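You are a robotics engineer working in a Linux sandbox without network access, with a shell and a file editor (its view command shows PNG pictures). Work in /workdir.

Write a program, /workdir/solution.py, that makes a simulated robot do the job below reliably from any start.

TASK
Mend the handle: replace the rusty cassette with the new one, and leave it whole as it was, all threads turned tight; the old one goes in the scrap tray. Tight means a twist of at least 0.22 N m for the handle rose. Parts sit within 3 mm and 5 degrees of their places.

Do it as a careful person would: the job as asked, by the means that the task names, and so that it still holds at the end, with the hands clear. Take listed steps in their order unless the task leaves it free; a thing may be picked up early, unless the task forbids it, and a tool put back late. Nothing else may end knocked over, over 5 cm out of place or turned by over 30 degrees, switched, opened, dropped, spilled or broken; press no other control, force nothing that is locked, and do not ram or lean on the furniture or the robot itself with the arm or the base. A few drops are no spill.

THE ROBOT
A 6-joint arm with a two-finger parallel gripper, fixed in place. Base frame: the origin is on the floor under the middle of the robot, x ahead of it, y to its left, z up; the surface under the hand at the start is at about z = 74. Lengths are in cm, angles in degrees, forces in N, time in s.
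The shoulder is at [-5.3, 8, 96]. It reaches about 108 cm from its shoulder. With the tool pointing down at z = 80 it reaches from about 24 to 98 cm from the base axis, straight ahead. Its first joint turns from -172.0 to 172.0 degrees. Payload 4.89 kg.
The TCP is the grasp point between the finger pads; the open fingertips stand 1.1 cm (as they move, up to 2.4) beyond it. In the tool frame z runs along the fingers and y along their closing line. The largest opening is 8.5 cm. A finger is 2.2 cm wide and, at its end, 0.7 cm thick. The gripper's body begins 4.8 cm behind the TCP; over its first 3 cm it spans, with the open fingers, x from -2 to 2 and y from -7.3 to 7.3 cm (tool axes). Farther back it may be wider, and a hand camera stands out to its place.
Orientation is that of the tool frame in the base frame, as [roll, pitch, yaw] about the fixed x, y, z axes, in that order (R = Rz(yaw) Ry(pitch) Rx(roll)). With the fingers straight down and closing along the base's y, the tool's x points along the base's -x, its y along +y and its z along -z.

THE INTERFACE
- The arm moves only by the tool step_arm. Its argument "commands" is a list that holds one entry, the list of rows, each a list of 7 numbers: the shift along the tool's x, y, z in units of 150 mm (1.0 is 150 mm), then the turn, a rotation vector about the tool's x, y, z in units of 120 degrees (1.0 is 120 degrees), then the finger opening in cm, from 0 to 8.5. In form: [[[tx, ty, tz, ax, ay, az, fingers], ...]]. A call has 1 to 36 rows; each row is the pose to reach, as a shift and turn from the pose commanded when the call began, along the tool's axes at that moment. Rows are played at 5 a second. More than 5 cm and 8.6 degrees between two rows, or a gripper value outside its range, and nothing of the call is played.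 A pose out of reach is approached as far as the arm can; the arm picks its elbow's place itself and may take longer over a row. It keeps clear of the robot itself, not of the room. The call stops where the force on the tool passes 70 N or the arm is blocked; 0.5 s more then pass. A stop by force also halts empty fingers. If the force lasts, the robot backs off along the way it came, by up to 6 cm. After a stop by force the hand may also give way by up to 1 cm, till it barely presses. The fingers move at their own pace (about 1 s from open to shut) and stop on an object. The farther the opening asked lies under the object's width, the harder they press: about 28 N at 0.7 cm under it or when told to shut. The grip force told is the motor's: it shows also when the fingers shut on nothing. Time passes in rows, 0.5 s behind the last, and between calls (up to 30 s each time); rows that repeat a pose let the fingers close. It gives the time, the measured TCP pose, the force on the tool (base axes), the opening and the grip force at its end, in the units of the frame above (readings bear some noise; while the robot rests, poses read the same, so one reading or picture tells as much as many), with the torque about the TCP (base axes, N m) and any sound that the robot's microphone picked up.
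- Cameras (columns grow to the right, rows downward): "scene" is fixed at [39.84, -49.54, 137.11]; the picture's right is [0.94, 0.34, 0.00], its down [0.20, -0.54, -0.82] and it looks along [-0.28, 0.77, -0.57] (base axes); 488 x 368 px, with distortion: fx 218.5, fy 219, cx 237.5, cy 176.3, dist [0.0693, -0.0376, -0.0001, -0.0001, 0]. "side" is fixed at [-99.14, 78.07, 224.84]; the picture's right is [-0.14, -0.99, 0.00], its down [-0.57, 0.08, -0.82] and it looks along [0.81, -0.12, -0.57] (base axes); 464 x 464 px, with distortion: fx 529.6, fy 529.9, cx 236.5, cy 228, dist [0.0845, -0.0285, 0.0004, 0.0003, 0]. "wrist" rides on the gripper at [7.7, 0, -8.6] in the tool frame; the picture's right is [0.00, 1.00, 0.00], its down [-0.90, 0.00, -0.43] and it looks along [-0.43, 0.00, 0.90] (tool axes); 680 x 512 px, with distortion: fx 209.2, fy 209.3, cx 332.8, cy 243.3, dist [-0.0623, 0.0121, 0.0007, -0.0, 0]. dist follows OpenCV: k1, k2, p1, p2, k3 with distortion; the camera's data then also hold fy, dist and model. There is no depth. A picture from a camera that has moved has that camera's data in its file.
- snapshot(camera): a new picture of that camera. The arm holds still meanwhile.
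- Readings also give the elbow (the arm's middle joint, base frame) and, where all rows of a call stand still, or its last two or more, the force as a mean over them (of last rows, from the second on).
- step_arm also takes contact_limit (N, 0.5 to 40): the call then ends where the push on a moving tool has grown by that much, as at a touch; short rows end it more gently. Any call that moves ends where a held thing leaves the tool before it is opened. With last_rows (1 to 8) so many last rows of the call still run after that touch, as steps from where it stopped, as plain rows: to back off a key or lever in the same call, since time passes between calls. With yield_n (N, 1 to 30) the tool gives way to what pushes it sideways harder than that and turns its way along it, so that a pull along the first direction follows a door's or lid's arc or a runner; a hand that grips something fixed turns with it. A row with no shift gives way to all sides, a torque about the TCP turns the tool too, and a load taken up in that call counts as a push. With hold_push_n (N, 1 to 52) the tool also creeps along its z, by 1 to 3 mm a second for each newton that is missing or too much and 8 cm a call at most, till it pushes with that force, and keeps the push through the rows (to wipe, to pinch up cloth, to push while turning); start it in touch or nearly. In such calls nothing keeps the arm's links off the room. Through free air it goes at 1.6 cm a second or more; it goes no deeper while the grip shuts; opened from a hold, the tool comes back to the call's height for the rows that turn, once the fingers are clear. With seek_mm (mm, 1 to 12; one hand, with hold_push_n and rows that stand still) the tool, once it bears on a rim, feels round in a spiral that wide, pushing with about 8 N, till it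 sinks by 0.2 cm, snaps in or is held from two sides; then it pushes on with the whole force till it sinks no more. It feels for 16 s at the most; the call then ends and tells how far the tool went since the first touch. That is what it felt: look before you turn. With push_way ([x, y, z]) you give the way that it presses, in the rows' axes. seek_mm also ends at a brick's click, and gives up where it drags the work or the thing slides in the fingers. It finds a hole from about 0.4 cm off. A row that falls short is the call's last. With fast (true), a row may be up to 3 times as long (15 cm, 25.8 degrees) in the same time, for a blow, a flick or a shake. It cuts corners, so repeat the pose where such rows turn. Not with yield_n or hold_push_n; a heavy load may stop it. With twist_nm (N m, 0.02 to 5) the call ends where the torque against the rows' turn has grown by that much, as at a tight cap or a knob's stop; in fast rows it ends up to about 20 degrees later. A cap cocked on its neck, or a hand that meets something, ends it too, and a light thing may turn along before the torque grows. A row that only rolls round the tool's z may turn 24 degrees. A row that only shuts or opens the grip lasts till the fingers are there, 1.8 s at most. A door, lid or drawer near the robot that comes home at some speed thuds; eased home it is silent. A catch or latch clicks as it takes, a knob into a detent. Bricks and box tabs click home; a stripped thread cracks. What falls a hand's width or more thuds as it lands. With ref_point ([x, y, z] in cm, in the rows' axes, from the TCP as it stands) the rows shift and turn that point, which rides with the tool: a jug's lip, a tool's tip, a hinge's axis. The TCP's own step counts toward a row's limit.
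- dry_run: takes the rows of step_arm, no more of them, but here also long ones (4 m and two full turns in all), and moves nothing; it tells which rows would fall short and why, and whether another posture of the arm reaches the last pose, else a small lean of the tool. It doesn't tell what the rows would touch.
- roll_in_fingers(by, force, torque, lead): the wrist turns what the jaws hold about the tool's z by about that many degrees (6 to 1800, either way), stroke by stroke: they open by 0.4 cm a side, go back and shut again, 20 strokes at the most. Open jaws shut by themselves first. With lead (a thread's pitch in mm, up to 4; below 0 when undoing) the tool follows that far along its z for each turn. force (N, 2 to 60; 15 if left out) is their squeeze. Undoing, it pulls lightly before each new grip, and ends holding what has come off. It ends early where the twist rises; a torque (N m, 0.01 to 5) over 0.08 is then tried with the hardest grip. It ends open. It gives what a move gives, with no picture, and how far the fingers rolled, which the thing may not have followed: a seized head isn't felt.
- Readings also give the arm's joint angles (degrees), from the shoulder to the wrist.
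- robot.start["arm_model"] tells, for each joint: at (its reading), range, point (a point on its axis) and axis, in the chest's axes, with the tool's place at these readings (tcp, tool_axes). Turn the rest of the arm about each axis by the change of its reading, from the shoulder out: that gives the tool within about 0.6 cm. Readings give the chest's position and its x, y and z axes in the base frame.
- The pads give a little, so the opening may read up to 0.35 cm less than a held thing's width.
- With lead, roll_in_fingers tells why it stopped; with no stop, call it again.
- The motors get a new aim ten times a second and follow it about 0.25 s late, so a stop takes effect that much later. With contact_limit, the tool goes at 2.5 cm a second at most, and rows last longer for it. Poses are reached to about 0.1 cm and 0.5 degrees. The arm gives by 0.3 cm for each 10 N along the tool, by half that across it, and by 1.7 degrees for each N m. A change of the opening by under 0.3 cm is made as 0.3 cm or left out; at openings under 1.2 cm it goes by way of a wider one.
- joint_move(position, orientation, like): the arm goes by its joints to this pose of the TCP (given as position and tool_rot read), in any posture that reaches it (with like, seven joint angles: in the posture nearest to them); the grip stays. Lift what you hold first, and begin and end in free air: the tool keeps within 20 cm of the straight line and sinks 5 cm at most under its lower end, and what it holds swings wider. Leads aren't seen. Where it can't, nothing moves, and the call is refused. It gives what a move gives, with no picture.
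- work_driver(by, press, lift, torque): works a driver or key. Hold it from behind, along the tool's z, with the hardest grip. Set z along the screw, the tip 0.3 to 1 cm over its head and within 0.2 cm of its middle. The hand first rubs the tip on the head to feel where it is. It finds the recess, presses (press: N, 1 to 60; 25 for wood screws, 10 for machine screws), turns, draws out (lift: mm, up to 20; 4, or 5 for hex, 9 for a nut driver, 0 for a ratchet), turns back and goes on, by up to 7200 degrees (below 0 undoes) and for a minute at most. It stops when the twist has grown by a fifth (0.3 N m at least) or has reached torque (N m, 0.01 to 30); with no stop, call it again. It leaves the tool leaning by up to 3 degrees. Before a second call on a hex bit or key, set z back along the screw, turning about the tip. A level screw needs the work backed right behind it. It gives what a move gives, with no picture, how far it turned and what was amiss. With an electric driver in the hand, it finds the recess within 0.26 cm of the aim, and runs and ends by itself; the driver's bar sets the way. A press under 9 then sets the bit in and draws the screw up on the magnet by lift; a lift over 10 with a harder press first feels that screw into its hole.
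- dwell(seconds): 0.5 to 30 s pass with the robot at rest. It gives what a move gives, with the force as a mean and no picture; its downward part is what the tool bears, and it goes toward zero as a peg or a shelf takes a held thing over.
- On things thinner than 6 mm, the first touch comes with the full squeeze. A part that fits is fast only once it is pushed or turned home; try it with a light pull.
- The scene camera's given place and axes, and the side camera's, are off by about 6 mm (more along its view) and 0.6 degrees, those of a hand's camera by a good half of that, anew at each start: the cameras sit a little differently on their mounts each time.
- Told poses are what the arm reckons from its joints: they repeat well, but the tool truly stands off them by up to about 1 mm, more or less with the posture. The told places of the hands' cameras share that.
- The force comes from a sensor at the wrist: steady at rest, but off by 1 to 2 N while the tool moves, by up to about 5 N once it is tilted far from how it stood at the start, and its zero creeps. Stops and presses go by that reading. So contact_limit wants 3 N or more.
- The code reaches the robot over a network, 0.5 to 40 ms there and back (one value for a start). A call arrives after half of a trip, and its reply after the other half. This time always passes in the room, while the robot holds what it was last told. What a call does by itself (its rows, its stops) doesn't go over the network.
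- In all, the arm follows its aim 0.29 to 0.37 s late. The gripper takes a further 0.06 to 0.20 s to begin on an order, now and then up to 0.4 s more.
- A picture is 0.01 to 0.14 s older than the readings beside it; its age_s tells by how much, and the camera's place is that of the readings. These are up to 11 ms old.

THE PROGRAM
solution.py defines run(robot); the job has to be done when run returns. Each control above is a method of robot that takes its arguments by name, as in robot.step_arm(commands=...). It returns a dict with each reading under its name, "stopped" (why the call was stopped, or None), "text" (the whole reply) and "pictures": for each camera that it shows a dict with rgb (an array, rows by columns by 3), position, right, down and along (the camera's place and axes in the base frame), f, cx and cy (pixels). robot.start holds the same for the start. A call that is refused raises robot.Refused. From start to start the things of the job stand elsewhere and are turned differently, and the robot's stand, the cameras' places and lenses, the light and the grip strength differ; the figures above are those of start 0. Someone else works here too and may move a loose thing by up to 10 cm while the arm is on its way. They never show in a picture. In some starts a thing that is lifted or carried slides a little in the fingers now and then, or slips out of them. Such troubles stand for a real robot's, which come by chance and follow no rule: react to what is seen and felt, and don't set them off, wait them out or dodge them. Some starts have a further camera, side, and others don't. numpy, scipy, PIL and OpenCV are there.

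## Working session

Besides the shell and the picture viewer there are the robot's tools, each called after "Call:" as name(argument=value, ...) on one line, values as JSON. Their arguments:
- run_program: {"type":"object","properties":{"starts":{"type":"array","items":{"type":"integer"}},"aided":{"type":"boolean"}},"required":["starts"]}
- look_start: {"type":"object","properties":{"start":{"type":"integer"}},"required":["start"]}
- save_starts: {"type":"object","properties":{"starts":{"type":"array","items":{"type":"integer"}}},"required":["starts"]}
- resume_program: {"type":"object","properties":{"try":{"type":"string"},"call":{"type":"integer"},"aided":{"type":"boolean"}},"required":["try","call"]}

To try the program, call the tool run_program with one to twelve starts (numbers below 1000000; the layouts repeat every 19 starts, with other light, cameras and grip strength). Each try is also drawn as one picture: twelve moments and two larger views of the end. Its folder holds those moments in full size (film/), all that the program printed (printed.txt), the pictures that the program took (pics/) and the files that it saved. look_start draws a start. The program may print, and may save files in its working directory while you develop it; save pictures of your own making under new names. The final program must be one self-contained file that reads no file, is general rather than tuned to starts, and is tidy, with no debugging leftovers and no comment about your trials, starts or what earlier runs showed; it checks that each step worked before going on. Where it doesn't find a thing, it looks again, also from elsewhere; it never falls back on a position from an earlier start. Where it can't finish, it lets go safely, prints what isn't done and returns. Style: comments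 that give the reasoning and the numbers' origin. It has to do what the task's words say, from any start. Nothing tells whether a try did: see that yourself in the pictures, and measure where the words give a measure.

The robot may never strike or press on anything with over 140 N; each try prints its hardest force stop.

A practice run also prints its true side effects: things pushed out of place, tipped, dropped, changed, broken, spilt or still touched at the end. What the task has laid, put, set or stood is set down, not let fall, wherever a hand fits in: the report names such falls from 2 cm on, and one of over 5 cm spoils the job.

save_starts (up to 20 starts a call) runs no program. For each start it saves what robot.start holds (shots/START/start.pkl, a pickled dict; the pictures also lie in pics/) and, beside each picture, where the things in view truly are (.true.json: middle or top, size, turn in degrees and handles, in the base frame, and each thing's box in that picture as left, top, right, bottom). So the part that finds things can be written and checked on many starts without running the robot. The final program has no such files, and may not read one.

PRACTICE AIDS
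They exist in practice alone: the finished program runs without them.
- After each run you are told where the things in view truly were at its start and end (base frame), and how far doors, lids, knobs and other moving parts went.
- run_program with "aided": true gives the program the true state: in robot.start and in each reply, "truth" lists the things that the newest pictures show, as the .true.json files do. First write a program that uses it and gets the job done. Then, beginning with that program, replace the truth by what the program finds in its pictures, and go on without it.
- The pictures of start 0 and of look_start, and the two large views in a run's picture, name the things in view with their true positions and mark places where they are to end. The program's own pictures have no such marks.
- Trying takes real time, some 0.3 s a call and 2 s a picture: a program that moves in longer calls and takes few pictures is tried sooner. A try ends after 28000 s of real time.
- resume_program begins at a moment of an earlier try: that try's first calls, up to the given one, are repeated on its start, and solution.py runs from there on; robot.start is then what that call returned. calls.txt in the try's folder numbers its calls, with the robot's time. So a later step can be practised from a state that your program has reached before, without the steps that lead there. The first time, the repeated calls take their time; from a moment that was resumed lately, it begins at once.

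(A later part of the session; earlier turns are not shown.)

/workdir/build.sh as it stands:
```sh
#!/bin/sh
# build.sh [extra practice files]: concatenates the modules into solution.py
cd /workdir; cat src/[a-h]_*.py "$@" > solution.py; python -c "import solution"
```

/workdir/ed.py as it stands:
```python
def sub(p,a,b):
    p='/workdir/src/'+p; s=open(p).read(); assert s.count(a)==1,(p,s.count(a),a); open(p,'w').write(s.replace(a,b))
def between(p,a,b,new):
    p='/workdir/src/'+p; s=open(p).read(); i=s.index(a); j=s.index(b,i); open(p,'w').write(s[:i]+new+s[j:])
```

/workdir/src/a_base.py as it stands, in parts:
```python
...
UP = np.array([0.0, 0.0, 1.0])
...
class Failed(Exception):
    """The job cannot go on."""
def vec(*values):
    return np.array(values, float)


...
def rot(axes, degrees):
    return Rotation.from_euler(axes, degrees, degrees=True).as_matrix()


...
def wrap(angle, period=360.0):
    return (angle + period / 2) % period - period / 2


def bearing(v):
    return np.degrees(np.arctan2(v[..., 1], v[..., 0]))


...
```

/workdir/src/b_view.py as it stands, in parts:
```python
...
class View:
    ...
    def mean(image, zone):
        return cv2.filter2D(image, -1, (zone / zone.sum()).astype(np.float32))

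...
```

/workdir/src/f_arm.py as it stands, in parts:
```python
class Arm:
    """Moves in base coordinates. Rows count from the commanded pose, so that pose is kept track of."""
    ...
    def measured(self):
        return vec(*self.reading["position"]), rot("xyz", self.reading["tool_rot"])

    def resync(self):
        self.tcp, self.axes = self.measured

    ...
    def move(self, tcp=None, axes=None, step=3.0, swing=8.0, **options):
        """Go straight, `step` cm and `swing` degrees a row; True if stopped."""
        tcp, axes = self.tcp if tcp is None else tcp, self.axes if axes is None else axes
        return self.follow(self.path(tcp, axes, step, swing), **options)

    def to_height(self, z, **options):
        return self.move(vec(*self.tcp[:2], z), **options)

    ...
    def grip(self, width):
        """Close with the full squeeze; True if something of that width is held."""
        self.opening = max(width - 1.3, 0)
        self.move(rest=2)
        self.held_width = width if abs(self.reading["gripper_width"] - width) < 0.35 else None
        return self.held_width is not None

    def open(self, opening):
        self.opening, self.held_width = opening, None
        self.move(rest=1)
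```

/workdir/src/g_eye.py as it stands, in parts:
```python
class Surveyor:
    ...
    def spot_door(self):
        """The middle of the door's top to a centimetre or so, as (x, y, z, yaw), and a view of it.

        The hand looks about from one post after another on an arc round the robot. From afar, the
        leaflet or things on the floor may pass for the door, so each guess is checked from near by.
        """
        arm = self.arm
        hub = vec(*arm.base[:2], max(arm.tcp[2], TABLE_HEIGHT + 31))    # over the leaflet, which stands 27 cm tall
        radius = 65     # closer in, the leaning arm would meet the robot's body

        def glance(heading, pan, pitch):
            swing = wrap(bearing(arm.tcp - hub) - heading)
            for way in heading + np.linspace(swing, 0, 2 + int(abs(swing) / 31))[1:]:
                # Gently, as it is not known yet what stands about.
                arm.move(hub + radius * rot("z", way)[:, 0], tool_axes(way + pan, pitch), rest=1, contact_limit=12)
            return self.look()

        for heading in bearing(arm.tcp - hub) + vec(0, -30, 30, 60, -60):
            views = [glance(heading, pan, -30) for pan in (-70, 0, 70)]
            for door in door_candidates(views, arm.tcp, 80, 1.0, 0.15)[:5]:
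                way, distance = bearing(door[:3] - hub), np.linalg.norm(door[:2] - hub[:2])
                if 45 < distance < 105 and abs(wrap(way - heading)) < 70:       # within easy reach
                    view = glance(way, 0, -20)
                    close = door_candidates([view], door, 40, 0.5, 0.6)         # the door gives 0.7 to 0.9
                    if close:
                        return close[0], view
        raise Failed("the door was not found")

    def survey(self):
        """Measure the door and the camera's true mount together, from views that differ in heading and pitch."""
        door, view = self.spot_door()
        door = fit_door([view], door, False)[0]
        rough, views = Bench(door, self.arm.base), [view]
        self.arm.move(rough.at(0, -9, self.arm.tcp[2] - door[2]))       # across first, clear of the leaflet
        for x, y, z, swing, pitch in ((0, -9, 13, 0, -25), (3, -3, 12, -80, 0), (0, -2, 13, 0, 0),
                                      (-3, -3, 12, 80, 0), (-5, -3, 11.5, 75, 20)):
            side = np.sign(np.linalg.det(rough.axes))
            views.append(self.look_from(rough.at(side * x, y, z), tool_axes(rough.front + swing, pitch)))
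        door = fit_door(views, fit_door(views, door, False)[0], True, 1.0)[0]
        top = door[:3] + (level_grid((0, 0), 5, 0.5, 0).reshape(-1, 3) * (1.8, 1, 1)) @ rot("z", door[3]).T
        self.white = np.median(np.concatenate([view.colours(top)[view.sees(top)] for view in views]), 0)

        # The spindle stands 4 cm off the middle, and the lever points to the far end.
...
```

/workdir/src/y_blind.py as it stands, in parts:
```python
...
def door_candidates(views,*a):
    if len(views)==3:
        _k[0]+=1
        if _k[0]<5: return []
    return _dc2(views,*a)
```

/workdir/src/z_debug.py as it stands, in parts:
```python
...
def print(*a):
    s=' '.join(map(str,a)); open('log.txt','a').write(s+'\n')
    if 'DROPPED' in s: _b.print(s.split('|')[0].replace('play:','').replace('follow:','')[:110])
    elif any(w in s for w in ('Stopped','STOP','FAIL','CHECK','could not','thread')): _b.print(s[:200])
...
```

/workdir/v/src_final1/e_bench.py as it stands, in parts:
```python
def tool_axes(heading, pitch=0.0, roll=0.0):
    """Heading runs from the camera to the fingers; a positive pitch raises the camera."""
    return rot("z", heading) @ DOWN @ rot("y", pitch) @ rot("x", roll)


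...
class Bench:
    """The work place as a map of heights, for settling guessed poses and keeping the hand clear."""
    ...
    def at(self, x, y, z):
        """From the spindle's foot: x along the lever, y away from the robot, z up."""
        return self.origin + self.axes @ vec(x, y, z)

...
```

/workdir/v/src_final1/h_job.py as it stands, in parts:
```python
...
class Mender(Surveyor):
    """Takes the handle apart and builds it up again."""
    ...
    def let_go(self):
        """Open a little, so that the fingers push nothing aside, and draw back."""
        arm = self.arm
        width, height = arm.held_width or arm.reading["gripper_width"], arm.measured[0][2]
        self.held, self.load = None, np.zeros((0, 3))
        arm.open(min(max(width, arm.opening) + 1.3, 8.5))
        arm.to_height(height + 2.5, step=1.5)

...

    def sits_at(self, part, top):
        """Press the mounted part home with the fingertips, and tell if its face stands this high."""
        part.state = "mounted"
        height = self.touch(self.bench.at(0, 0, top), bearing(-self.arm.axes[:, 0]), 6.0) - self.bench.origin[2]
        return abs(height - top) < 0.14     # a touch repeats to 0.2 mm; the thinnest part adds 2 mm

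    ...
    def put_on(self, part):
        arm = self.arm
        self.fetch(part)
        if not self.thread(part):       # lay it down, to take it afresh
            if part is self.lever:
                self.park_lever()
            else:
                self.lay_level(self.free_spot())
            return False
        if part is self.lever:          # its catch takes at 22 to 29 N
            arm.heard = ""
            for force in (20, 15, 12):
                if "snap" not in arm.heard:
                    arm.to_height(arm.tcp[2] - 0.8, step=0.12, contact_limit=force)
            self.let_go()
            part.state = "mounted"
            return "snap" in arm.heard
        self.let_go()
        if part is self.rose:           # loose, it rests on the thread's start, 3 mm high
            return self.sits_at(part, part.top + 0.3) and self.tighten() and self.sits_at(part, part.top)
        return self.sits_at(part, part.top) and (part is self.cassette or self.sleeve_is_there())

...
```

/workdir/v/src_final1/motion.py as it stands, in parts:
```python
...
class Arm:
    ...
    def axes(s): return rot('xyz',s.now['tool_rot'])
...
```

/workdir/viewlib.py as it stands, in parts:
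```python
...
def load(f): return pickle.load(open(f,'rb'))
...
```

Call:
run_program(starts=[245,340,226,359,347,250,221,395,333,205,312,379], aided=true)

```text
start 245: the program ran to its end; ended at 33 s after 10 calls; force stops 0; side effects: none; picture: runs/060_start245/film.png
truly, at the start (base frame, cm): cassette middle [3.0, 55.6, 74.4], turned 33.0 degrees; handle rose middle [9.2, 75.7, 79.3], turned -45.0 degrees; door lever middle [13.3, 71.6, 83.0], turned -45.0 degrees; lev scrap top [38.2, 51.6, 74.4], turned -45.0 degrees
truly, at the end (base frame, cm): cassette middle [3.0, 55.6, 74.4], turned 33.0 degrees; handle rose middle [9.2, 75.7, 79.3], turned -45.0 degrees; door lever middle [13.3, 71.6, 83.0], turned -45.0 degrees; lev scrap top [38.2, 51.6, 74.4], turned -45.0 degrees
gains [0.98 1.   1.01]
SHORT None [-33.64, 49.49, 113.49] ["out of reach, approached as far as the arm can: row 11 (row 11: the arm would meet the robot's body; short by 0.5 cm and 3.0 degrees)"]
cands 3 [([11.0, 73.0], 0.63), ([21.0, 89.0], 0.31), ([39.0, 69.0], 0.36)]
cands 1 [([12.0, 73.0], 0.88)]
err [ 0.3 -0.2] 0 t 32.5

start 340: the program ran to its end; ended at 32 s after 10 calls; force stops 0; side effects: none; picture: runs/060_start340/film.png
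truly, at the start (base frame, cm): cassette middle [3.0, 55.6, 74.4], turned 33.0 degrees; handle rose middle [9.2, 75.7, 79.3], turned -45.0 degrees; door lever middle [13.3, 71.6, 83.0], turned -45.0 degrees; lev scrap top [38.2, 51.6, 74.4], turned -45.0 degrees
truly, at the end (base frame, cm): cassette middle [3.0, 55.6, 74.4], turned 33.0 degrees; nylon bush middle [9.2, 75.7, 80.2], turned -45.0 degrees; handle rose middle [9.2, 75.7, 79.3], turned -45.0 degrees; door lever middle [13.3, 71.6, 83.0], turned -45.0 degrees; lev scrap top [38.2, 51.6, 74.4], turned -45.0 degrees; leaflet middle [39.0, 85.5, 87.3], turned -57.0 degrees; scrap tray middle [38.2, 51.6, 75.5], turned -45.0 degrees
gains [1. 1. 1.]
SHORT None [-33.89, 51.09, 105.0] ["out of reach, approached as far as the arm can: row 12 (row 12: the arm would meet the robot's body; short by 0.2 cm and 3.0 degrees)"]
cands 3 [([12.0, 72.0], 0.63), ([20.0, 93.0], 0.42), ([-103.0, 3.0], 0.15), ([36.0, 70.0], 0.26)]
cands 1 [([12.0, 73.0], 0.88)]
err [-0.  -0.1] 0 t 30.9

start 226: the program ran to its end; ended at 35 s after 10 calls; force stops 0; side effects: none; picture: runs/060_start226/film.png
truly, at the start (base frame, cm): cassette middle [3.0, 55.6, 74.4], turned 33.0 degrees; handle rose middle [9.2, 75.7, 79.3], turned -45.0 degrees; door lever middle [13.3, 71.6, 83.0], turned -45.0 degrees; lev scrap top [38.2, 51.6, 74.4], turned -45.0 degrees
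truly, at the end (base frame, cm): cassette middle [3.0, 55.6, 74.4], turned 33.0 degrees; handle rose middle [9.2, 75.7, 79.3], turned -45.0 degrees; door lever middle [13.3, 71.6, 83.0], turned -45.0 degrees; lev scrap top [38.2, 51.6, 74.4], turned -45.0 degrees
gains [1. 1. 1.]
cands 3 [([12.0, 72.0], 0.68), ([23.0, 93.0], 0.36), ([39.0, 67.0], 0.26), ([34.0, 105.0], 0.15)]
cands 1 [([12.0, 73.0], 0.85)]
err [0.3 0. ] 0 t 33.8

start 359: the program ran to its end; ended at 31 s after 10 calls; force stops 0; side effects: none; picture: runs/060_start359/film.png
truly, at the start (base frame, cm): cassette middle [3.0, 55.6, 74.4], turned 33.0 degrees; handle rose middle [9.2, 75.7, 79.3], turned -45.0 degrees; door lever middle [13.3, 71.6, 83.0], turned -45.0 degrees; lev scrap top [38.2, 51.6, 74.4], turned -45.0 degrees
truly, at the end (base frame, cm): cassette middle [3.0, 55.6, 74.4], turned 33.0 degrees; nylon bush middle [9.2, 75.7, 80.2], turned -45.0 degrees; handle rose middle [9.2, 75.7, 79.3], turned -45.0 degrees; door lever middle [13.3, 71.6, 83.0], turned -45.0 degrees; lev scrap top [38.2, 51.6, 74.4], turned -45.0 degrees; leaflet middle [39.0, 85.5, 87.3], turned -57.0 degrees; scrap tray middle [38.2, 51.6, 75.5], turned -45.0 degrees
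gains [1. 1. 1.]
cands 3 [([12.0, 73.0], 0.79), ([20.0, 94.0], 0.42), ([36.0, 68.0], 0.15), ([-113.0, 20.0], 0.15)]
cands 1 [([12.0, 73.0], 0.88)]
err [0.3 0.4] 0 t 30.5

start 347: the program ran to its end; ended at 34 s after 10 calls; force stops 0; side effects: none; picture: runs/060_start347/film.png
truly, at the start (base frame, cm): cassette middle [26.0, 80.2, 74.4], turned 30.0 degrees; handle rose middle [12.7, 79.2, 79.3], turned -45.0 degrees; door lever middle [16.8, 75.1, 83.0], turned -45.0 degrees; lev scrap top [41.7, 55.2, 74.4], turned -45.0 degrees
truly, at the end (base frame, cm): cassette middle [26.0, 80.2, 74.4], turned 30.0 degrees; nylon bush middle [12.7, 79.2, 80.2], turned -45.0 degrees; handle rose middle [12.7, 79.2, 79.3], turned -45.0 degrees; door lever middle [16.8, 75.1, 83.0], turned -45.0 degrees; lev scrap top [41.7, 55.2, 74.4], turned -45.0 degrees; scrap tray middle [41.7, 55.2, 75.5], turned -45.0 degrees
gains [1. 1. 1.]
cands 3 [([15.0, 76.0], 0.73), ([14.0, 104.0], 0.36), ([-112.0, 18.0], 0.15), ([30.0, 78.0], 0.2)]
cands 1 [([16.0, 76.0], 0.88)]
err [ 0.4 -0.3] 0 t 33.0

start 250: the program ran to its end; ended at 32 s after 10 calls; force stops 0; side effects: none; picture: runs/060_start250/film.png
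truly, at the start (base frame, cm): cassette middle [6.9, 70.3, 74.4], turned -158.0 degrees; handle rose middle [16.3, 75.7, 79.3], turned -45.0 degrees; door lever middle [20.3, 71.6, 83.0], turned -45.0 degrees; lev scrap top [45.3, 51.6, 74.4], turned -45.0 degrees
truly, at the end (base frame, cm): cassette middle [6.9, 70.3, 74.4], turned -158.0 degrees; nylon bush middle [16.3, 75.7, 80.2], turned -45.0 degrees; handle rose middle [16.3, 75.7, 79.3], turned -45.0 degrees; door lever middle [20.3, 71.6, 83.0], turned -45.0 degrees; lev scrap top [45.3, 51.6, 74.4], turned -45.0 degrees; scrap tray middle [45.3, 51.6, 75.5], turned -45.0 degrees
gains [1. 1. 1.]
cands 3 [([19.0, 73.0], 0.79), ([28.0, 97.0], 0.42), ([41.0, 75.0], 0.15), ([-110.0, 21.0], 0.15)]
cands 1 [([19.0, 73.0], 0.85)]
err [-0. -0.] 0 t 31.2

start 221: the program ran to its end; ended at 32 s after 10 calls; force stops 0; side effects: none; picture: runs/060_start221/film.png
truly, at the start (base frame, cm): cassette middle [12.4, 69.2, 74.4], turned 120.0 degrees; handle rose middle [16.3, 82.7, 79.3], turned -45.0 degrees; door lever middle [20.3, 78.6, 83.0], turned -45.0 degrees; lev scrap top [40.5, 60.9, 74.4], turned -99.0 degrees
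truly, at the end (base frame, cm): cassette middle [12.4, 69.2, 74.4], turned 120.0 degrees; handle rose middle [16.3, 82.7, 79.3], turned -45.0 degrees; door lever middle [20.3, 78.6, 83.0], turned -45.0 degrees; lev scrap top [40.5, 60.9, 74.4], turned -99.0 degrees; scrap tray middle [40.5, 60.9, 75.5], turned -99.0 degrees
gains [1. 1. 1.]
cands 3 [([19.0, 78.0], 0.52), ([48.0, 79.0], 0.15), ([24.0, 100.0], 0.2), ([-108.0, 26.0], 0.15)]
cands 1 [([20.0, 80.0], 0.88)]
err [ 0.5 -0.2] 0 t 31.6

start 395: the program ran to its end; ended at 38 s after 10 calls; force stops 0; side effects: none; picture: runs/060_start395/film.png
truly, at the start (base frame, cm): cassette middle [49.3, 62.1, 74.4], turned 126.0 degrees; handle rose middle [30.4, 75.7, 79.3], turned -45.0 degrees; door lever middle [34.5, 71.6, 83.0], turned -45.0 degrees; lev scrap top [59.4, 51.6, 74.4], turned -45.0 degrees
truly, at the end (base frame, cm): cassette middle [49.3, 62.1, 74.4], turned 126.0 degrees; nylon bush middle [30.4, 75.7, 80.2], turned -45.0 degrees; handle rose middle [30.4, 75.7, 79.3], turned -45.0 degrees; door lever middle [34.5, 71.6, 83.0], turned -45.0 degrees; lev scrap top [59.4, 51.6, 74.4], turned -45.0 degrees; scrap tray middle [59.4, 51.6, 75.5], turned -45.0 degrees
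gains [1. 1. 1.]
cands 3 [([34.0, 70.0], 0.63), ([59.0, 76.0], 0.47), ([31.0, 27.0], 0.15)]
cands 1 [([34.0, 72.0], 0.9)]
err [ 0.4 -0.8] 0 t 37.2

start 333: the program ran to its end; ended at 28 s after 9 calls; force stops 0; side effects: none; picture: runs/060_start333/film.png
truly, at the start (base frame, cm): cassette middle [53.4, 63.6, 74.4], turned 33.0 degrees; handle rose middle [33.9, 79.2, 79.3], turned -45.0 degrees; door lever middle [38.0, 75.1, 83.0], turned -45.0 degrees; lev scrap top [62.9, 55.2, 74.4], turned -45.0 degrees
truly, at the end (base frame, cm): cassette middle [53.4, 63.6, 74.4], turned 33.0 degrees; nylon bush middle [33.9, 79.2, 80.2], turned -45.0 degrees; handle rose middle [33.9, 79.2, 79.3], turned -45.0 degrees; door lever middle [38.0, 75.1, 83.0], turned -45.0 degrees; lev scrap top [62.9, 55.2, 74.4], turned -45.0 degrees; scrap tray middle [62.9, 55.2, 75.5], turned -45.0 degrees
gains [1. 1. 1.]
cands 3 [([69.0, 69.0], 0.52), ([32.0, 23.0], 0.31), ([34.0, 72.0], 0.31)]
cands 1 [([38.0, 76.0], 0.6)]
err [ 0.8 -0.3] 0 t 26.9

start 205: the program ran to its end; ended at 40 s after 10 calls; force stops 0; side effects: none; picture: runs/060_start205/film.png
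truly, at the start (base frame, cm): cassette middle [49.3, 62.1, 74.4], turned 126.0 degrees; nylon bush middle [30.4, 75.7, 80.2], turned -45.0 degrees; handle rose middle [30.4, 75.7, 79.3], turned -45.0 degrees; door lever middle [34.5, 71.6, 83.0], turned -45.0 degrees; lev scrap top [59.4, 51.6, 74.4], turned -45.0 degrees
truly, at the end (base frame, cm): cassette middle [49.3, 62.1, 74.4], turned 126.0 degrees; nylon bush middle [30.4, 75.7, 80.2], turned -45.0 degrees; handle rose middle [30.4, 75.7, 79.3], turned -45.0 degrees; door lever middle [34.5, 71.6, 83.0], turned -45.0 degrees; lev scrap top [59.4, 51.6, 74.4], turned -45.0 degrees
gains [1. 1. 1.]
cands 3 [([34.0, 72.0], 0.73), ([25.0, 26.0], 0.52), ([58.0, 79.0], 0.52), ([41.0, 5.0], 0.2)]
cands 1 [([34.0, 73.0], 0.9)]
err [0.4 0.2] 0 t 38.9

start 312: the program ran to its end; ended at 37 s after 10 calls; force stops 0; side effects: none; picture: runs/060_start312/film.png
truly, at the start (base frame, cm): cassette middle [39.4, 55.2, 74.4], turned -124.0 degrees; handle rose middle [26.9, 79.2, 79.3], turned -45.0 degrees; door lever middle [31.0, 75.1, 83.0], turned -45.0 degrees; lev scrap top [48.4, 70.5, 74.4], turned 59.0 degrees
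truly, at the end (base frame, cm): cassette middle [39.4, 55.2, 74.4], turned -124.0 degrees; nylon bush middle [26.9, 79.2, 80.2], turned -45.0 degrees; handle rose middle [26.9, 79.2, 79.3], turned -45.0 degrees; door lever middle [31.0, 75.1, 83.0], turned -45.0 degrees; lev scrap top [48.4, 70.5, 74.4], turned 59.0 degrees; scrap tray middle [48.4, 70.5, 75.5], turned 59.0 degrees
gains [1. 1. 1.]
cands 3 [([30.0, 75.0], 0.63), ([66.0, 77.0], 0.42), ([26.0, 27.0], 0.36), ([43.0, 110.0], 0.15)]
cands 1 [([30.0, 76.0], 0.85)]
err [ 0. -0.] 0 t 36.0

start 379: the program ran to its end; ended at 32 s after 10 calls; force stops 0; side effects: none; picture: runs/060_start379/film.png
truly, at the start (base frame, cm): cassette middle [73.3, 39.5, 74.4], turned -78.0 degrees; handle rose middle [65.0, 47.0, 79.3], turned -90.0 degrees; door lever middle [65.0, 41.2, 83.0], turned -90.0 degrees; lev scrap top [65.3, 24.0, 74.4], turned -23.0 degrees
truly, at the end (base frame, cm): cassette middle [73.3, 39.5, 74.4], turned -78.0 degrees; nylon bush middle [65.0, 47.0, 80.2], turned -90.0 degrees; handle rose middle [65.0, 47.0, 79.3], turned -90.0 degrees; door lever middle [65.0, 41.2, 83.0], turned -90.0 degrees; lev scrap top [65.3, 24.0, 74.4], turned -23.0 degrees; scrap tray middle [65.3, 24.0, 75.5], turned -23.0 degrees; leaflet middle [88.9, 43.9, 87.3], turned -92.0 degrees
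gains [1. 1. 1.]
cands 3 [([61.0, 44.0], 0.31), ([81.0, 59.0], 0.31), ([98.0, 23.0], 0.15), ([98.0, 59.0], 0.15)]
cands 1 [([65.0, 43.0], 0.88)]
err [ 0.3 -0.1] 0 t 31.6
```

```bash
cd /workdir && cat > e1.py <<'E'
from ed import *
between('g_eye.py','''        for heading in bearing(arm.tcp - hub) + vec(0, -30''','''        raise Failed("the door was not found")''','''        for heading in bearing(arm.tcp - hub) + vec(0, -30, 30, 60, -60):
            views = [glance(heading, pan, -30) for pan in (-70, 0, 70)]
            for guess in door_candidates(views, arm.tcp, 80, 1.0, 0.15)[:5]:
                found = [guess]
                for least in (0.3, 0.65):       # first to aim, then to be sure: the door gives 0.7 to 0.9
                    way, distance = bearing(found[0][:3] - hub), np.linalg.norm(found[0][:2] - hub[:2])
                    if not 45 < distance < 105 or abs(wrap(way - heading)) > 80:        # out of easy reach
                        break
                    view = glance(way, 0, -20)
                    found = door_candidates([view], found[0], 40, 0.5, least)
                    if not found:
                        break
                else:
                    return found[0], view
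''')
sub('g_eye.py','''        self.arm.move(rough.at(0, -9, self.arm.tcp[2] - door[2]))       # across first, clear of the leaflet
''','')
E
python e1.py; ./build.sh src/z_debug.py; awk 'length>120' src/[a-h]_*.py; cp -r src v/src_final2
```

```text
(no output)
```

Call:
run_program(starts=[231,106,383,397,333,259], aided=true)

```text
start 231: the program ran to its end; ended at 509 s after 230 calls; force stops 0; side effects: none; picture: runs/061_start231/film.png
truly, at the start (base frame, cm): nylon bush middle [16.3, 75.7, 80.2], turned -45.0 degrees; handle rose middle [16.3, 75.7, 79.3], turned -45.0 degrees; door lever middle [20.3, 71.6, 83.0], turned -45.0 degrees; lev scrap top [45.3, 51.6, 74.4], turned -45.0 degrees; scrap tray middle [45.3, 51.6, 75.5], turned -45.0 degrees
truly, at the end (base frame, cm): nylon bush middle [16.2, 75.7, 80.2], turned -60.0 degrees; handle rose middle [16.3, 75.7, 79.3], turned -72.0 degrees; door lever middle [20.4, 71.6, 83.0], turned -45.0 degrees; rusty cassette middle [45.0, 51.5, 74.8], turned 20.0 degrees; lev scrap top [45.3, 51.6, 74.4], turned -45.0 degrees; scrap tray middle [45.3, 51.6, 75.5], turned -45.0 degrees; lever rest middle [3.2, 101.5, 76.1], turned -45.0 degrees
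CHECK ok

start 106: the program ran to its end; ended at 557 s after 240 calls; force stops 0; side effects: none; picture: runs/061_start106/film.png
truly, at the start (base frame, cm): cassette middle [26.1, 67.6, 74.4], turned -33.0 degrees; handle rose middle [19.8, 86.3, 79.3], turned -45.0 degrees; door lever middle [23.9, 82.2, 83.0], turned -45.0 degrees; lev scrap top [48.8, 62.2, 74.4], turned -45.0 degrees
truly, at the end (base frame, cm): handle rose middle [19.8, 86.3, 79.3], turned -73.0 degrees; door lever middle [23.9, 82.2, 83.0], turned -45.0 degrees; rusty cassette middle [48.7, 62.1, 74.8], turned 20.0 degrees; lev scrap top [48.8, 62.2, 74.4], turned -45.0 degrees; scrap tray middle [48.8, 62.2, 75.5], turned -45.0 degrees; leaflet middle [40.6, 105.6, 87.3], turned -45.0 degrees; lever rest middle [6.7, 112.1, 76.1], turned -45.0 degrees
CHECK ok

start 383: the program ran to its end; ended at 571 s after 252 calls; force stops 0; side effects: none; picture: runs/061_start383/film.png
truly, at the start (base frame, cm): cassette middle [6.9, 70.3, 74.4], turned -158.0 degrees; handle rose middle [16.3, 75.7, 79.3], turned -45.0 degrees; door lever middle [20.3, 71.6, 83.0], turned -45.0 degrees; lev scrap top [45.3, 51.6, 74.4], turned -45.0 degrees
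truly, at the end (base frame, cm): cassette middle [16.3, 75.7, 79.2], turned 135.0 degrees; handle rose middle [16.3, 75.7, 79.3], turned -164.0 degrees; door lever middle [20.4, 71.7, 83.0], turned -44.0 degrees; rusty cassette middle [45.1, 51.3, 74.8], turned -71.0 degrees; lev scrap top [45.3, 51.6, 74.4], turned -45.0 degrees; scrap tray middle [45.3, 51.6, 75.5], turned -45.0 degrees; lever rest middle [3.2, 101.5, 76.1], turned -45.0 degrees
   [239s] DROPPED 650 668 travel:747 look_from:721 confirm:990 locate:999 scrap:1366 
CHECK ok

start 397: the program ran to its end; ended at 527 s after 231 calls; force stops 0; side effects: none; picture: runs/061_start397/film.png
truly, at the start (base frame, cm): cassette middle [3.0, 55.6, 74.4], turned 33.0 degrees; nylon bush middle [9.2, 75.7, 80.2], turned -45.0 degrees; handle rose middle [9.2, 75.7, 79.3], turned -45.0 degrees; door lever middle [13.3, 71.6, 83.0], turned -45.0 degrees; lev scrap top [38.2, 51.6, 74.4], turned -45.0 degrees
truly, at the end (base frame, cm): cassette middle [9.2, 75.6, 79.2], turned -41.0 degrees; handle rose middle [9.2, 75.7, 79.3], turned 23.0 degrees; door lever middle [13.3, 71.6, 83.0], turned -44.0 degrees; rusty cassette middle [37.8, 51.4, 74.8], turned -89.0 degrees; lev scrap top [38.2, 51.6, 74.4], turned -45.0 degrees; scrap tray middle [38.2, 51.6, 75.5], turned -45.0 degrees; lever rest middle [-3.9, 101.5, 76.1], turned -45.0 degrees; leaflet middle [39.0, 85.5, 87.3], turned -57.0 degrees
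CHECK ok

start 333: the program ran to its end; ended at 533 s after 230 calls; force stops 0; side effects: none; picture: runs/061_start333/film.png
truly, at the start (base frame, cm): cassette middle [53.4, 63.6, 74.4], turned 33.0 degrees; handle rose middle [33.9, 79.2, 79.3], turned -45.0 degrees; door lever middle [38.0, 75.1, 83.0], turned -45.0 degrees; lev scrap top [62.9, 55.2, 74.4], turned -45.0 degrees
truly, at the end (base frame, cm): cassette middle [33.9, 79.2, 79.2], turned -45.0 degrees; handle rose middle [33.9, 79.2, 79.3], turned 36.0 degrees; door lever middle [38.0, 75.1, 83.0], turned -45.0 degrees; rusty cassette middle [62.8, 55.0, 74.8], turned 20.0 degrees; lev scrap top [62.9, 55.2, 74.4], turned -45.0 degrees; leaflet middle [58.1, 87.8, 87.3], turned -45.0 degrees; scrap tray middle [62.9, 55.2, 75.5], turned -45.0 degrees; lever rest middle [20.9, 105.0, 76.1], turned -45.0 degrees
CHECK ok

start 259: the program ran to its end; ended at 520 s after 230 calls; force stops 0; side effects: none; picture: runs/061_start259/film.png
truly, at the start (base frame, cm): cassette middle [12.4, 69.2, 74.4], turned 120.0 degrees; nylon bush middle [16.3, 82.7, 80.2], turned -45.0 degrees; handle rose middle [16.3, 82.7, 79.3], turned -45.0 degrees; door lever middle [20.3, 78.6, 83.0], turned -45.0 degrees; lev scrap top [40.5, 60.9, 74.4], turned -99.0 degrees; scrap tray middle [40.5, 60.9, 75.5], turned -99.0 degrees
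truly, at the end (base frame, cm): cassette middle [16.2, 82.8, 79.2], turned 45.0 degrees; handle rose middle [16.3, 82.7, 79.3], turned -79.0 degrees; door lever middle [20.4, 78.7, 83.0], turned -45.0 degrees; rusty cassette middle [40.6, 61.2, 74.8], turned 0.0 degrees; lev scrap top [40.5, 60.9, 74.4], turned -99.0 degrees; scrap tray middle [40.5, 60.9, 75.5], turned -99.0 degrees; leaflet middle [40.1, 96.1, 87.3], turned -39.0 degrees; lever rest middle [3.2, 108.5, 76.1], turned -45.0 degrees
CHECK ok
```

```bash
cd /workdir && cat runs/061_start397/log.txt | cut -c1-170; echo; grep -h "yaw err" runs/061*/log.txt
```

```text
  [62s #10] touch +0.06 [0.3, -0.9, -0.6]
  [64s #10] door [ 9.17 75.62 78.32] 314.9 mount [ 0.41  0.3   0.07 -0.16 -0.19  0.36] [-0.03 -0.08 -0.08]
  [64s #10] find scrap tray r 38 [37.41  3.4  -4.4 ] tilt 0 score 0.65 err [-0.1  -0.22 -0.08] tilt 0/0 6s
  [64s #10] find new cassette r 38 [  9.85 -18.55  -3.87] tilt 8 score 0.59 err [ 0.02 -0.05  0.05] tilt 8/0 6s
Done: take off the lever
Done: unscrew the rose
Done: take off the bush
Done: put the rusty cassette in the scrap tray
   yaw err 0.4
  [306s #20] touch +0.01 [0.6, -1.0, -0.5]
Done: fit the new cassette
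  [340s #21] touch -0.01 [0.9, -0.6, -0.5]
Done: put back the bush
  [380s #22] touch +0.02 [0.3, -0.4, -0.8]
  [483s #22] touch -0.01 [0.3, -0.4, -0.4]
Done: screw the rose tight
Done: push the lever home
CHECK ok

   yaw err -0.2
   yaw err -1.0
   yaw err 0.5
   yaw err 0.2
   yaw err -0.8
   yaw err 0.4
```

```bash
cd /workdir && cat runs/061_start383/log.txt | cut -c1-200; cat runs/061_start231/log.txt | cut -c1-170
```

```text
  [47s #10] touch +0.13 [0.1, -0.4, -0.7]
  [48s #10] door [16.43 75.6  78.29] 314.7 mount [ 0.34  0.13 -0.26 -0.47  0.14  0.27] [ 0.13 -0.1  -0.11]
  [48s #10] find scrap tray r 38 [37.62  3.4  -4.4 ] tilt 0 score 0.74 err [ 0.26 -0.25 -0.11] tilt 0/0 6s
  [48s #10] find new cassette r 38 [ -2.87 -10.48  -3.84] tilt 10 score 0.46 err [0.07 0.03 0.05] tilt 10/0 6s
Done: take off the lever
Done: unscrew the rose
Done: take off the bush
   [239s] DROPPED play:650 follow:668 travel:747 look_from:721 confirm:990 locate:999 scrap:1366 | stopped in row 4: the held thing left the tool; the commanded pose is now the measured one [0.5, -0.2
The rusty cassette is not in the hand; looking for it.
  [252s #18] find rusty cassette r 18 [19.02  1.65 -4.17] tilt 180 score 0.57 err [ 0.17  0.08 -0.28] tilt 180/0 3s
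Done: put the rusty cassette in the scrap tray
   yaw err -0.8
  [338s #25] touch -0.01 [0.6, -0.7, -1.0]
Done: fit the new cassette
  [372s #26] touch +0.00 [-0.3, -1.1, -0.7]
Done: put back the bush
  [415s #27] touch -0.04 [-0.4, -0.8, -0.8]
  [525s #27] touch -0.03 [0.4, -0.3, -0.5]
Done: screw the rose tight
Done: push the lever home
CHECK ok
  [47s #10] touch +0.12 [1.2, 0.0, -0.5]
  [48s #10] door [16.13 75.64 78.33] 315.1 mount [-0.36  0.19 -0.98 -0.53  0.21  0.33] [-0.17 -0.06 -0.07]
  [48s #10] find scrap tray r 38 [37.45  3.43 -4.4 ] tilt 0 score 0.75 err [-0.18 -0.13 -0.07] tilt 0/0 6s
  [48s #10] find new cassette r 38 [ -2.88 -10.49  -3.98] tilt 6 score 0.71 err [-0.11 -0.2  -0.05] tilt 6/0 5s
Done: take off the lever
Done: unscrew the rose
Done: take off the bush
Done: put the rusty cassette in the scrap tray
   yaw err -1.0
  [288s #20] touch +0.00 [-0.2, -0.3, -0.4]
Done: fit the new cassette
  [321s #21] touch +0.00 [0.6, -0.5, -0.4]
Done: put back the bush
  [361s #22] touch -0.01 [0.3, 0.4, -0.1]
  [466s #22] touch -0.03 [0.6, -0.4, -1.0]
Done: screw the rose tight
Done: push the lever home
CHECK ok
```

```bash
cd /workdir && awk '$1>255 && $1<312' runs/061_start397/replies.txt | cut -c1-190; ls runs/061_start397 runs/061_start397/pics | head -70 | tr '\n' ' '
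```

```text
255.8 to_height<lay<lay_level<scrap n1 [37.83, 51.35, 77.92] w3.76 F[0.5, -0.3, -1.2] T[0.04, 0.04, 0.02]  
256.8 to_height<lay<lay_level<scrap n2 [37.83, 51.38, 77.49] w3.76 F[0.4, -0.6, -1.1] T[0.09, 0.05, 0.0]  
258.5 to_height<lay<lay_level<scrap n7 [37.85, 51.34, 76.75] w3.76 F[0.9, -0.5, 0.0] T[0.05, 0.09, 0.0] stopped in row 6: the force on the tool changed by as much a 
259.9 open<let_go<lay<lay_level<scrap n2 [37.85, 51.34, 76.75] w5.08 F[0.6, -0.6, -0.2] T[0.06, 0.08, 0.01]  
260.9 to_height<let_go<lay<lay_level<scrap n2 [37.9, 51.4, 79.27] w5.08 F[0.2, -0.5, -0.8] T[0.07, 0.03, -0.01]  
261.7 to_height<travel<look_from<confirm<locate<in_tray<scrap n1 [37.89, 51.4, 79.79] w5.08 F[0.6, -0.4, -0.5] T[0.05, 0.06, 0.03]  
263.3 travel<look_from<confirm<locate<in_tray<scrap n2 [37.96, 51.36, 81.19] w8.51 F[0.4, -0.5, -0.6] T[0.04, 0.03, -0.02]  
264.5 travel<look_from<confirm<locate<in_tray<scrap n2 [37.86, 51.39, 80.41] w8.51 F[0.6, -0.1, -0.3] T[0.0, 0.06, 0.01]  
268.0 travel<look_from<confirm<locate<fetch<put_on n13 [2.99, 55.55, 80.73] w8.51 F[1.0, -0.3, -0.2] T[0.05, 0.12, 0.01]  
269.6 travel<take<fetch<put_on n1 [2.97, 55.45, 78.5] w5.13 F[0.0, -0.2, -0.1] T[0.01, -0.01, 0.01]  
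270.6 open<take<fetch<put_on n2 [2.97, 55.45, 78.5] w5.13 F[0.0, 0.0, 0.4] T[-0.04, 0.01, 0.01]  
271.5 take<fetch<put_on n1 [2.91, 55.52, 78.31] w5.13 F[0.3, -0.4, -0.8] T[0.05, 0.01, 0.01]  
273.1 take<fetch<put_on n5 [2.93, 55.5, 76.22] w5.13 F[0.6, -0.4, 0.0] T[0.04, 0.06, 0.03]  
274.7 grip<take<fetch<put_on n3 [2.9, 55.51, 76.27] w3.81 F[-0.1, -0.1, 1.4] T[0.08, 0.1, 0.02]  
275.9 to_height<travel<thread<put_on n3 [2.97, 55.52, 77.48] w3.81 F[1.0, -0.4, -0.5] T[0.06, 0.11, 0.0]  
285.3 travel<thread<put_on n36 [8.11, 71.98, 85.6] w3.76 F[0.3, 0.0, -0.9] T[-0.01, 0.0, 0.0]  
287.9 travel<thread<put_on n9 [9.14, 75.63, 86.43] w3.76 F[1.5, -0.1, -0.6] T[-0.01, 0.2, 0.01]  
294.3 to_height<thread<put_on n29 [9.11, 75.74, 81.05] w3.76 F[-1.5, 0.8, 4.7] T[0.09, 0.11, 0.01]  
296.1 open<let_go<put_on n2 [9.11, 75.74, 81.05] w5.17 F[0.3, -0.1, 0.1] T[0.02, 0.06, 0.03]  
297.1 to_height<let_go<put_on n2 [9.18, 75.67, 83.53] w5.17 F[0.6, -0.6, 0.0] T[0.07, 0.1, -0.01]  
298.1 to_height<travel<touch<sits_at<put_on n2 [9.18, 75.64, 87.05] w5.17 F[0.9, -0.3, -0.3] T[0.04, 0.12, -0.01]  
299.3 travel<touch<sits_at<put_on n1 [9.18, 75.65, 87.07] w2.64 F[0.6, -0.6, -0.7] T[0.09, 0.07, -0.02]  
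300.3 open<touch<sits_at<put_on n2 [9.18, 75.65, 87.07] w2.64 F[0.7, -0.5, -0.5] T[0.09, 0.09, -0.02]  
302.5 to_height<touch<sits_at<put_on n8 [9.19, 75.66, 83.2] w2.64 F[0.9, -0.1, -0.2] T[-0.01, 0.1, 0.0]  
305.6 to_height<touch<sits_at<put_on n16 [9.17, 75.72, 81.94] w2.64 F[0.6, -0.5, 0.5] T[0.04, 0.06, 0.02] stopped in row 13: the force on the tool changed by as much  
306.4 to_height<touch<sits_at<put_on n1 [9.16, 75.65, 83.44] w2.64 F[0.6, -1.0, -0.5] T[0.13, 0.08, -0.01]  
307.4 to_height<travel<look_from<confirm<locate<fetch<put_on n2 [9.18, 75.68, 87.0] w2.64 F[1.0, -0.9, -0.6] T[0.11, 0.13, -0.02]  
310.4 travel<look_from<confirm<locate<fetch<put_on n12 [4.02, 75.61, 87.06] w8.51 F[0.7, -1.0, -0.4] T[0.13, 0.13, -0.01]  
runs/061_start397: calls.txt d013_confirm_lever.pkl d020_yaw_new_cassette.pkl d025_confirm_lever.pkl film film.png log.txt pics printed.txt replies.txt solution.py  runs/061_start397/pics: 000_scene.json 000_scene.png 000_side.json 000_side.png 000_wrist.json 000_wrist.png 003_wrist.json 003_wrist.png 005_wrist.json 005_wrist.png 008_wrist.json 008_wrist.png 013_wrist.json 013_wrist.png 015_wrist.json 015_wrist.png 017_wrist.json 017_wrist.png 020_wrist.json 020_wrist.png 022_wrist.json 022_wrist.png 025_wrist.json 025_wrist.png 027_wrist.json 027_wrist.png 058_wrist.json 058_wrist.png 061_wrist.json 061_wrist.png 063_wrist.json 063_wrist.png 119_wrist.json 119_wrist.png 138_wrist.json 138_wrist.png 152_wrist.json 152_wrist.png 162_wrist.json 162_wrist.png 164_wrist.json 164_wrist.png 166_wrist.json 166_wrist.png 169_wrist.json 169_wrist.png 189_wrist.json 189_wrist.png 214_wrist.json 214_wrist.png 249_wrist.json 249_wrist.png 251_wrist.json 251_wrist.png 253_wrist.json 253_wrist.png 
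```

```bash
cd /workdir && sed -n 166,192p runs/061_start397/calls.txt | tr '\n' ';'; cat > src/y_play.py <<'E'

def run(robot):
    arm=Arm(robot)
    def yaw(tag):
        t={o['name']:o for o in robot.snapshot(camera='wrist')['truth']}; o=t.get('cassette'); print(tag,o and (o['yaw'],o['centre']),arm.reading['wrist_torque'],arm.reading['stopped'])
    yaw('start')
    h=bearing(-arm.axes[:,0]); p=vec(9.17,75.68,81.15)
    arm.to_height(87); arm.open(5.2); arm.move(vec(9.17,75.68,87)); yaw('over'); arm.move(p,step=.5,contact_limit=5); print(arm.grip(3.8)); yaw('gripped')
    for d in (14,-14):
        arm.move(None,tool_axes(h+d),swing=1,twist_nm=.15); yaw(d); arm.resync()
    arm.open(5.2); yaw('open')
E
./build.sh src/y_play.py
```

```text
166 328.1 s step_arm;167 329.9 s step_arm;168 330.9 s step_arm;169 331.7 s step_arm;170 333.1 s step_arm;171 334.1 s step_arm;172 336.3 s step_arm;173 339.3 s step_arm;174 340.1 s step_arm;175 341.3 s step_arm;176 342.9 s step_arm;177 344.3 s step_arm;178 345.3 s step_arm;179 346.1 s step_arm;180 347.5 s step_arm;181 347.5 s snapshot;182 349.8 s step_arm;183 350.8 s step_arm;184 352.8 s step_arm;185 354.4 s step_arm;186 356.1 s step_arm;187 357.6 s step_arm;188 362.2 s step_arm;189 367.8 s step_arm;190 369.4 s step_arm;191 370.6 s step_arm;192 371.6 s step_arm;
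```

```bash
cd /workdir && awk '$2>294 && $2<312' runs/061_start397/calls.txt | tr '\n' ';'
```

```text
147 294.3 s step_arm;148 296.1 s step_arm;149 297.1 s step_arm;150 298.1 s step_arm;151 299.3 s step_arm;152 300.3 s step_arm;153 302.5 s step_arm;154 305.6 s step_arm;155 306.4 s step_arm;156 307.4 s step_arm;157 310.4 s step_arm;158 310.4 s snapshot;
```

Call:
resume_program(try="061_start397", call=156, aided=true)

```text
start 397: the program ran to its end; ended at 325 s after 14 calls; force stops 0; side effects: none; picture: runs/062_start397/film.png
truly, at the start (base frame, cm): cassette middle [3.0, 55.6, 74.4], turned 33.0 degrees; nylon bush middle [9.2, 75.7, 80.2], turned -45.0 degrees; handle rose middle [9.2, 75.7, 79.3], turned -45.0 degrees; door lever middle [13.3, 71.6, 83.0], turned -45.0 degrees; lev scrap top [38.2, 51.6, 74.4], turned -45.0 degrees
truly, at the end (base frame, cm): cassette middle [9.2, 75.7, 79.2], turned -51.0 degrees; nylon bush middle [4.1, 75.6, 79.0], turned -50.0 degrees; handle rose middle [13.6, 71.2, 79.2], turned -13.0 degrees; door lever middle [15.6, 65.9, 78.1], turned 45.0 degrees; rusty cassette middle [37.8, 51.4, 74.8], turned -89.0 degrees; lev scrap top [38.2, 51.6, 74.4], turned -45.0 degrees; lever rest middle [-3.9, 101.5, 76.1], turned -45.0 degrees; leaflet middle [39.0, 85.5, 87.3], turned -57.0 degrees; scrap tray middle [38.2, 51.6, 75.5], turned -45.0 degrees
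start (-41.0, [9.2, 75.6, 79.2]) [0.11, 0.13, -0.02] None
over (-41.0, [9.2, 75.6, 79.2]) [0.09, 0.11, -0.01] None
True
gripped (-41.0, [9.2, 75.6, 79.2]) [0.05, 0.0, 0.03] None
14 (-36.0, [9.2, 75.7, 79.2]) [0.04, 0.11, -0.11] stopped in row 7: the torque grew by the amount asked; the commanded pose is now the measured one
-14 (-54.0, [9.2, 75.7, 79.2]) [0.03, 0.03, 0.17] stopped in row 20: the torque grew by the amount asked; the commanded pose is now the measured one
open (-51.0, [9.2, 75.7, 79.2]) [0.03, 0.03, -0.01] None
```

```bash
cd /workdir && cat > e1.py <<'E'
from ed import *
sub('h_job.py','''    def sits_at(self, part, top):''','''    def square_up(self):
        """The cassette has 6 degrees of play either way on the spindle: feel both stops, and turn it midway."""
        arm, pivot, stops = self.arm, self.bench.origin, []
        tcp, axes = arm.measured

        def twist(degrees, **options):      # 1 mm off its seat, so that it does not rub
            spin = rot("z", degrees)
            return arm.move(pivot + spin @ (tcp - pivot) + 0.1 * UP, spin @ axes, **options)

        for way in (18, -18):
            twist(0, rest=1)
            if twist(way, swing=1.0, twist_nm=0.1):
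                stops.append(bearing(arm.measured[1] @ axes[0]))
        twist(np.mean(stops) if len(stops) == 2 else 0, rest=1)
        arm.to_height(tcp[2])

    def sits_at(self, part, top):''')
sub('h_job.py','''            return "snap" in arm.heard
        self.let_go()
''','''            return "snap" in arm.heard
        if part is self.cassette:
            self.square_up()
        self.let_go()
''')
E
python e1.py; cat > src/y_square.py <<'E'

# ---------------- practice only: fits the cassette again and again with a wrong idea of its turn
def run(robot):
    job=Mender(robot); arm=job.arm
    d=pickle.load(open('/workdir/runs/061_start397/d020_yaw_new_cassette.pkl','rb'))
    job.bench=b=Bench(d['door'],arm.base); job.mount,job.white=d['mount'],d['white']; b.seen,b.bare=d['seen'],d['bare']
    part=job.cassette; b.parts=[part]
    def yaw():
        t={o['name']:o for o in robot.snapshot(camera='wrist')['truth']}; o=t.get('cassette'); return o and (o['yaw'],o['centre'])
    for off,dx,h in ((0,0,0),(5,0,20),(-5,0,-40),(3,.1,60),(-4,-.1,-80),(6,.15,0),(-6,0,90),(0,-.15,-20)):
        p=b.at(0,0,.8)+part.grip; A=tool_axes(b.front+h)
        arm.to_height(87); arm.open(5.1); arm.move(vec(*p[:2],87)+dx*A[:,0],A); arm.move(p+dx*A[:,0],step=.5,contact_limit=5); arm.grip(3.8)
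        arm.move(None,rot('z',off)@A,swing=2); arm.to_height(arm.tcp[2]-.3,step=.2,contact_limit=15); y0=yaw(); t=arm.reading['time']
        job.square_up(); job.let_go(); _b.print(off,y0,'->',yaw(),round(arm.reading['time']-t))
_tw=Arm.play
def _q(self,poses,**k):
    r=_tw(self,poses,**k)
    if 'twist_nm' in k: _b.print('   ',(self.reading['stopped'] or '')[:18],self.reading['tool_rot'][2],self.reading['wrist_torque'][2],self.reading['force'])
    return r
Arm.play=_q
E
./build.sh src/z_debug.py src/y_square.py
```

```text
(no output)
```

Call:
resume_program(try="061_start397", call=156, aided=true)

```text
start 397: the program crashed; ended at 307 s after 0 calls; force stops 0; side effects: none; picture: runs/063_start397/film.png
truly, at the start (base frame, cm): cassette middle [3.0, 55.6, 74.4], turned 33.0 degrees; nylon bush middle [9.2, 75.7, 80.2], turned -45.0 degrees; handle rose middle [9.2, 75.7, 79.3], turned -45.0 degrees; door lever middle [13.3, 71.6, 83.0], turned -45.0 degrees; lev scrap top [38.2, 51.6, 74.4], turned -45.0 degrees
truly, at the end (base frame, cm): cassette middle [9.2, 75.6, 79.2], turned -41.0 degrees; nylon bush middle [4.1, 75.6, 79.0], turned -50.0 degrees; handle rose middle [13.6, 71.2, 79.2], turned -13.0 degrees; door lever middle [15.6, 65.9, 78.1], turned 45.0 degrees; rusty cassette middle [37.8, 51.4, 74.8], turned -89.0 degrees; lev scrap top [38.2, 51.6, 74.4], turned -45.0 degrees; lever rest middle [-3.9, 101.5, 76.1], turned -45.0 degrees; leaflet middle [39.0, 85.5, 87.3], turned -57.0 degrees; scrap tray middle [38.2, 51.6, 75.5], turned -45.0 degrees
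Traceback (most recent call last):
  File "solution.py", line 1563, in run
    job=Mender(robot); arm=job.arm
  File "solution.py", line 1029, in __init__
    super().__init__(robot)
    ~~~~~~~~~~~~~~~~^^^^^^^
  File "solution.py", line 706, in __init__
    self.gains = colour_gains(robot.start["pictures"]["wrist"])
                              ~~~~~~~~~~~~~~~~~~~~~~~^^^^^^^^^
KeyError: 'wrist'
```

```bash
cd /workdir && sed -i 's/^    job=Mender(robot); arm=job.arm/    robot.start["pictures"]=robot.snapshot(camera="wrist")["pictures"]; job=Mender(robot); arm=job.arm/' src/y_square.py && ./build.sh src/z_debug.py src/y_square.py
```

```text
(no output)
```

Call:
resume_program(try="061_start397", call=156, aided=true)

```text
start 397: the program ran to its end; ended at 507 s after 137 calls; force stops 0; side effects: none; picture: runs/064_start397/film.png
truly, at the start (base frame, cm): cassette middle [3.0, 55.6, 74.4], turned 33.0 degrees; nylon bush middle [9.2, 75.7, 80.2], turned -45.0 degrees; handle rose middle [9.2, 75.7, 79.3], turned -45.0 degrees; door lever middle [13.3, 71.6, 83.0], turned -45.0 degrees; lev scrap top [38.2, 51.6, 74.4], turned -45.0 degrees
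truly, at the end (base frame, cm): cassette middle [9.2, 75.7, 79.2], turned -45.0 degrees; nylon bush middle [4.1, 75.6, 79.0], turned -50.0 degrees; handle rose middle [12.7, 72.3, 79.2], turned -11.0 degrees; door lever middle [15.6, 65.9, 78.1], turned 45.0 degrees; rusty cassette middle [37.8, 51.4, 74.8], turned -89.0 degrees; lev scrap top [38.2, 51.6, 74.4], turned -45.0 degrees; lever rest middle [-3.9, 101.5, 76.1], turned -45.0 degrees; leaflet middle [39.0, 85.5, 87.3], turned -57.0 degrees; scrap tray middle [38.2, 51.6, 75.5], turned -45.0 degrees
5]
    stopped in row 14: -146.4 0.07 [1.0, -0.9, -0.5]
0 (-41.0, [9.2, 75.6, 79.2]) -> (-45.0, [9.2, 75.7, 79.2]) 12
   [343s] STOP stopped in row 2: the held thing left the tool; the commanded pose is now the measured one {} [0.6, -0.2, -0.4]
     -92.4 0.0 [0.4, 0.4, -0.8]
     -128.2 0.01 [0.3, -0.3, 0.3]
5 (-40.0, [9.2, 75.7, 79.3]) -> (-41.0, [9.2, 75.7, 79.2]) 16
   [373s] STOP stopped in row 11: the torque grew by the amount asked; the commanded pose is now the measured one {'twist_nm': 0.1} [0.5, -0.3, -0.6]
    stopped in row 11: -171.6 -0.08 [0.5, -0.3, -0.6]
   [376s] STOP stopped in row 9: the torque grew by the amount asked; the commanded pose is now the measured one {'twist_nm': 0.1} [0.8, -0.9, -0.8]
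    stopped in row 9:  172.9 0.07 [0.8, -0.9, -0.8]
-5 (-46.0, [9.2, 75.6, 79.2]) -> (-45.0, [9.2, 75.7, 79.2]) 11
   [395s] STOP stopped in row 7: the torque grew by the amount asked; the commanded pose is now the measured one {'twist_nm': 0.1} [1.1, -0.4, -0.1]
    stopped in row 7:  -67.4 -0.1 [1.1, -0.4, -0.1]
   [400s] STOP stopped in row 14: the torque grew by the amount asked; the commanded pose is now the measured one {'twist_nm': 0.1} [0.8, 0.0, -0.8]
    stopped in row 14: -83.0 0.08 [0.8, 0.0, -0.8]
3 (-42.0, [9.2, 75.7, 79.2]) -> (-45.0, [9.2, 75.7, 79.2]) 12
   [421s] STOP stopped in row 14: the torque grew by the amount asked; the commanded pose is now the measured one {'twist_nm': 0.1} [0.5, -0.5, 0.0]
    stopped in row 14: 152.3 -0.07 [0.5, -0.5, 0.0]
   [424s] STOP stopped in row 6: the torque grew by the amount asked; the commanded pose is now the measured one {'twist_nm': 0.1} [1.0, -0.7, -0.3]
    stopped in row 6:  136.6 0.09 [1.0, -0.7, -0.3]
-4 (-49.0, [9.2, 75.7, 79.2]) -> (-45.0, [9.2, 75.7, 79.2]) 12
     -111.3 -0.01 [0.6, 0.1, 0.1]
     -147.5 0.0 [0.1, -0.7, -0.1]
6 (-45.0, [9.2, 75.7, 79.2]) -> (-45.0, [9.2, 75.7, 79.2]) 16
   [473s] STOP stopped in row 16: the torque grew by the amount asked; the commanded pose is now the measured one {'twist_nm': 0.1} [0.8, -0.5, -0.7]
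    stopped in row 16: -37.2 -0.08 [0.8, -0.5, -0.7]
   [475s] STOP stopped in row 4: the torque grew by the amount asked; the commanded pose is now the measured one {'twist_nm': 0.1} [0.9, -0.8, -0.3]
    stopped in row 4:  -52.6 0.09 [0.9, -0.8, -0.3]
-6 (-51.0, [9.2, 75.7, 79.2]) -> (-45.0, [9.2, 75.7, 79.2]) 11
     -137.5 -0.01 [0.5, -0.5, -0.6]
     -173.2 -0.01 [0.9, -0.6, -0.8]
0 (-45.0, [9.2, 75.7, 79.2]) -> (-45.0, [9.2, 75.7, 79.2]) 16
```

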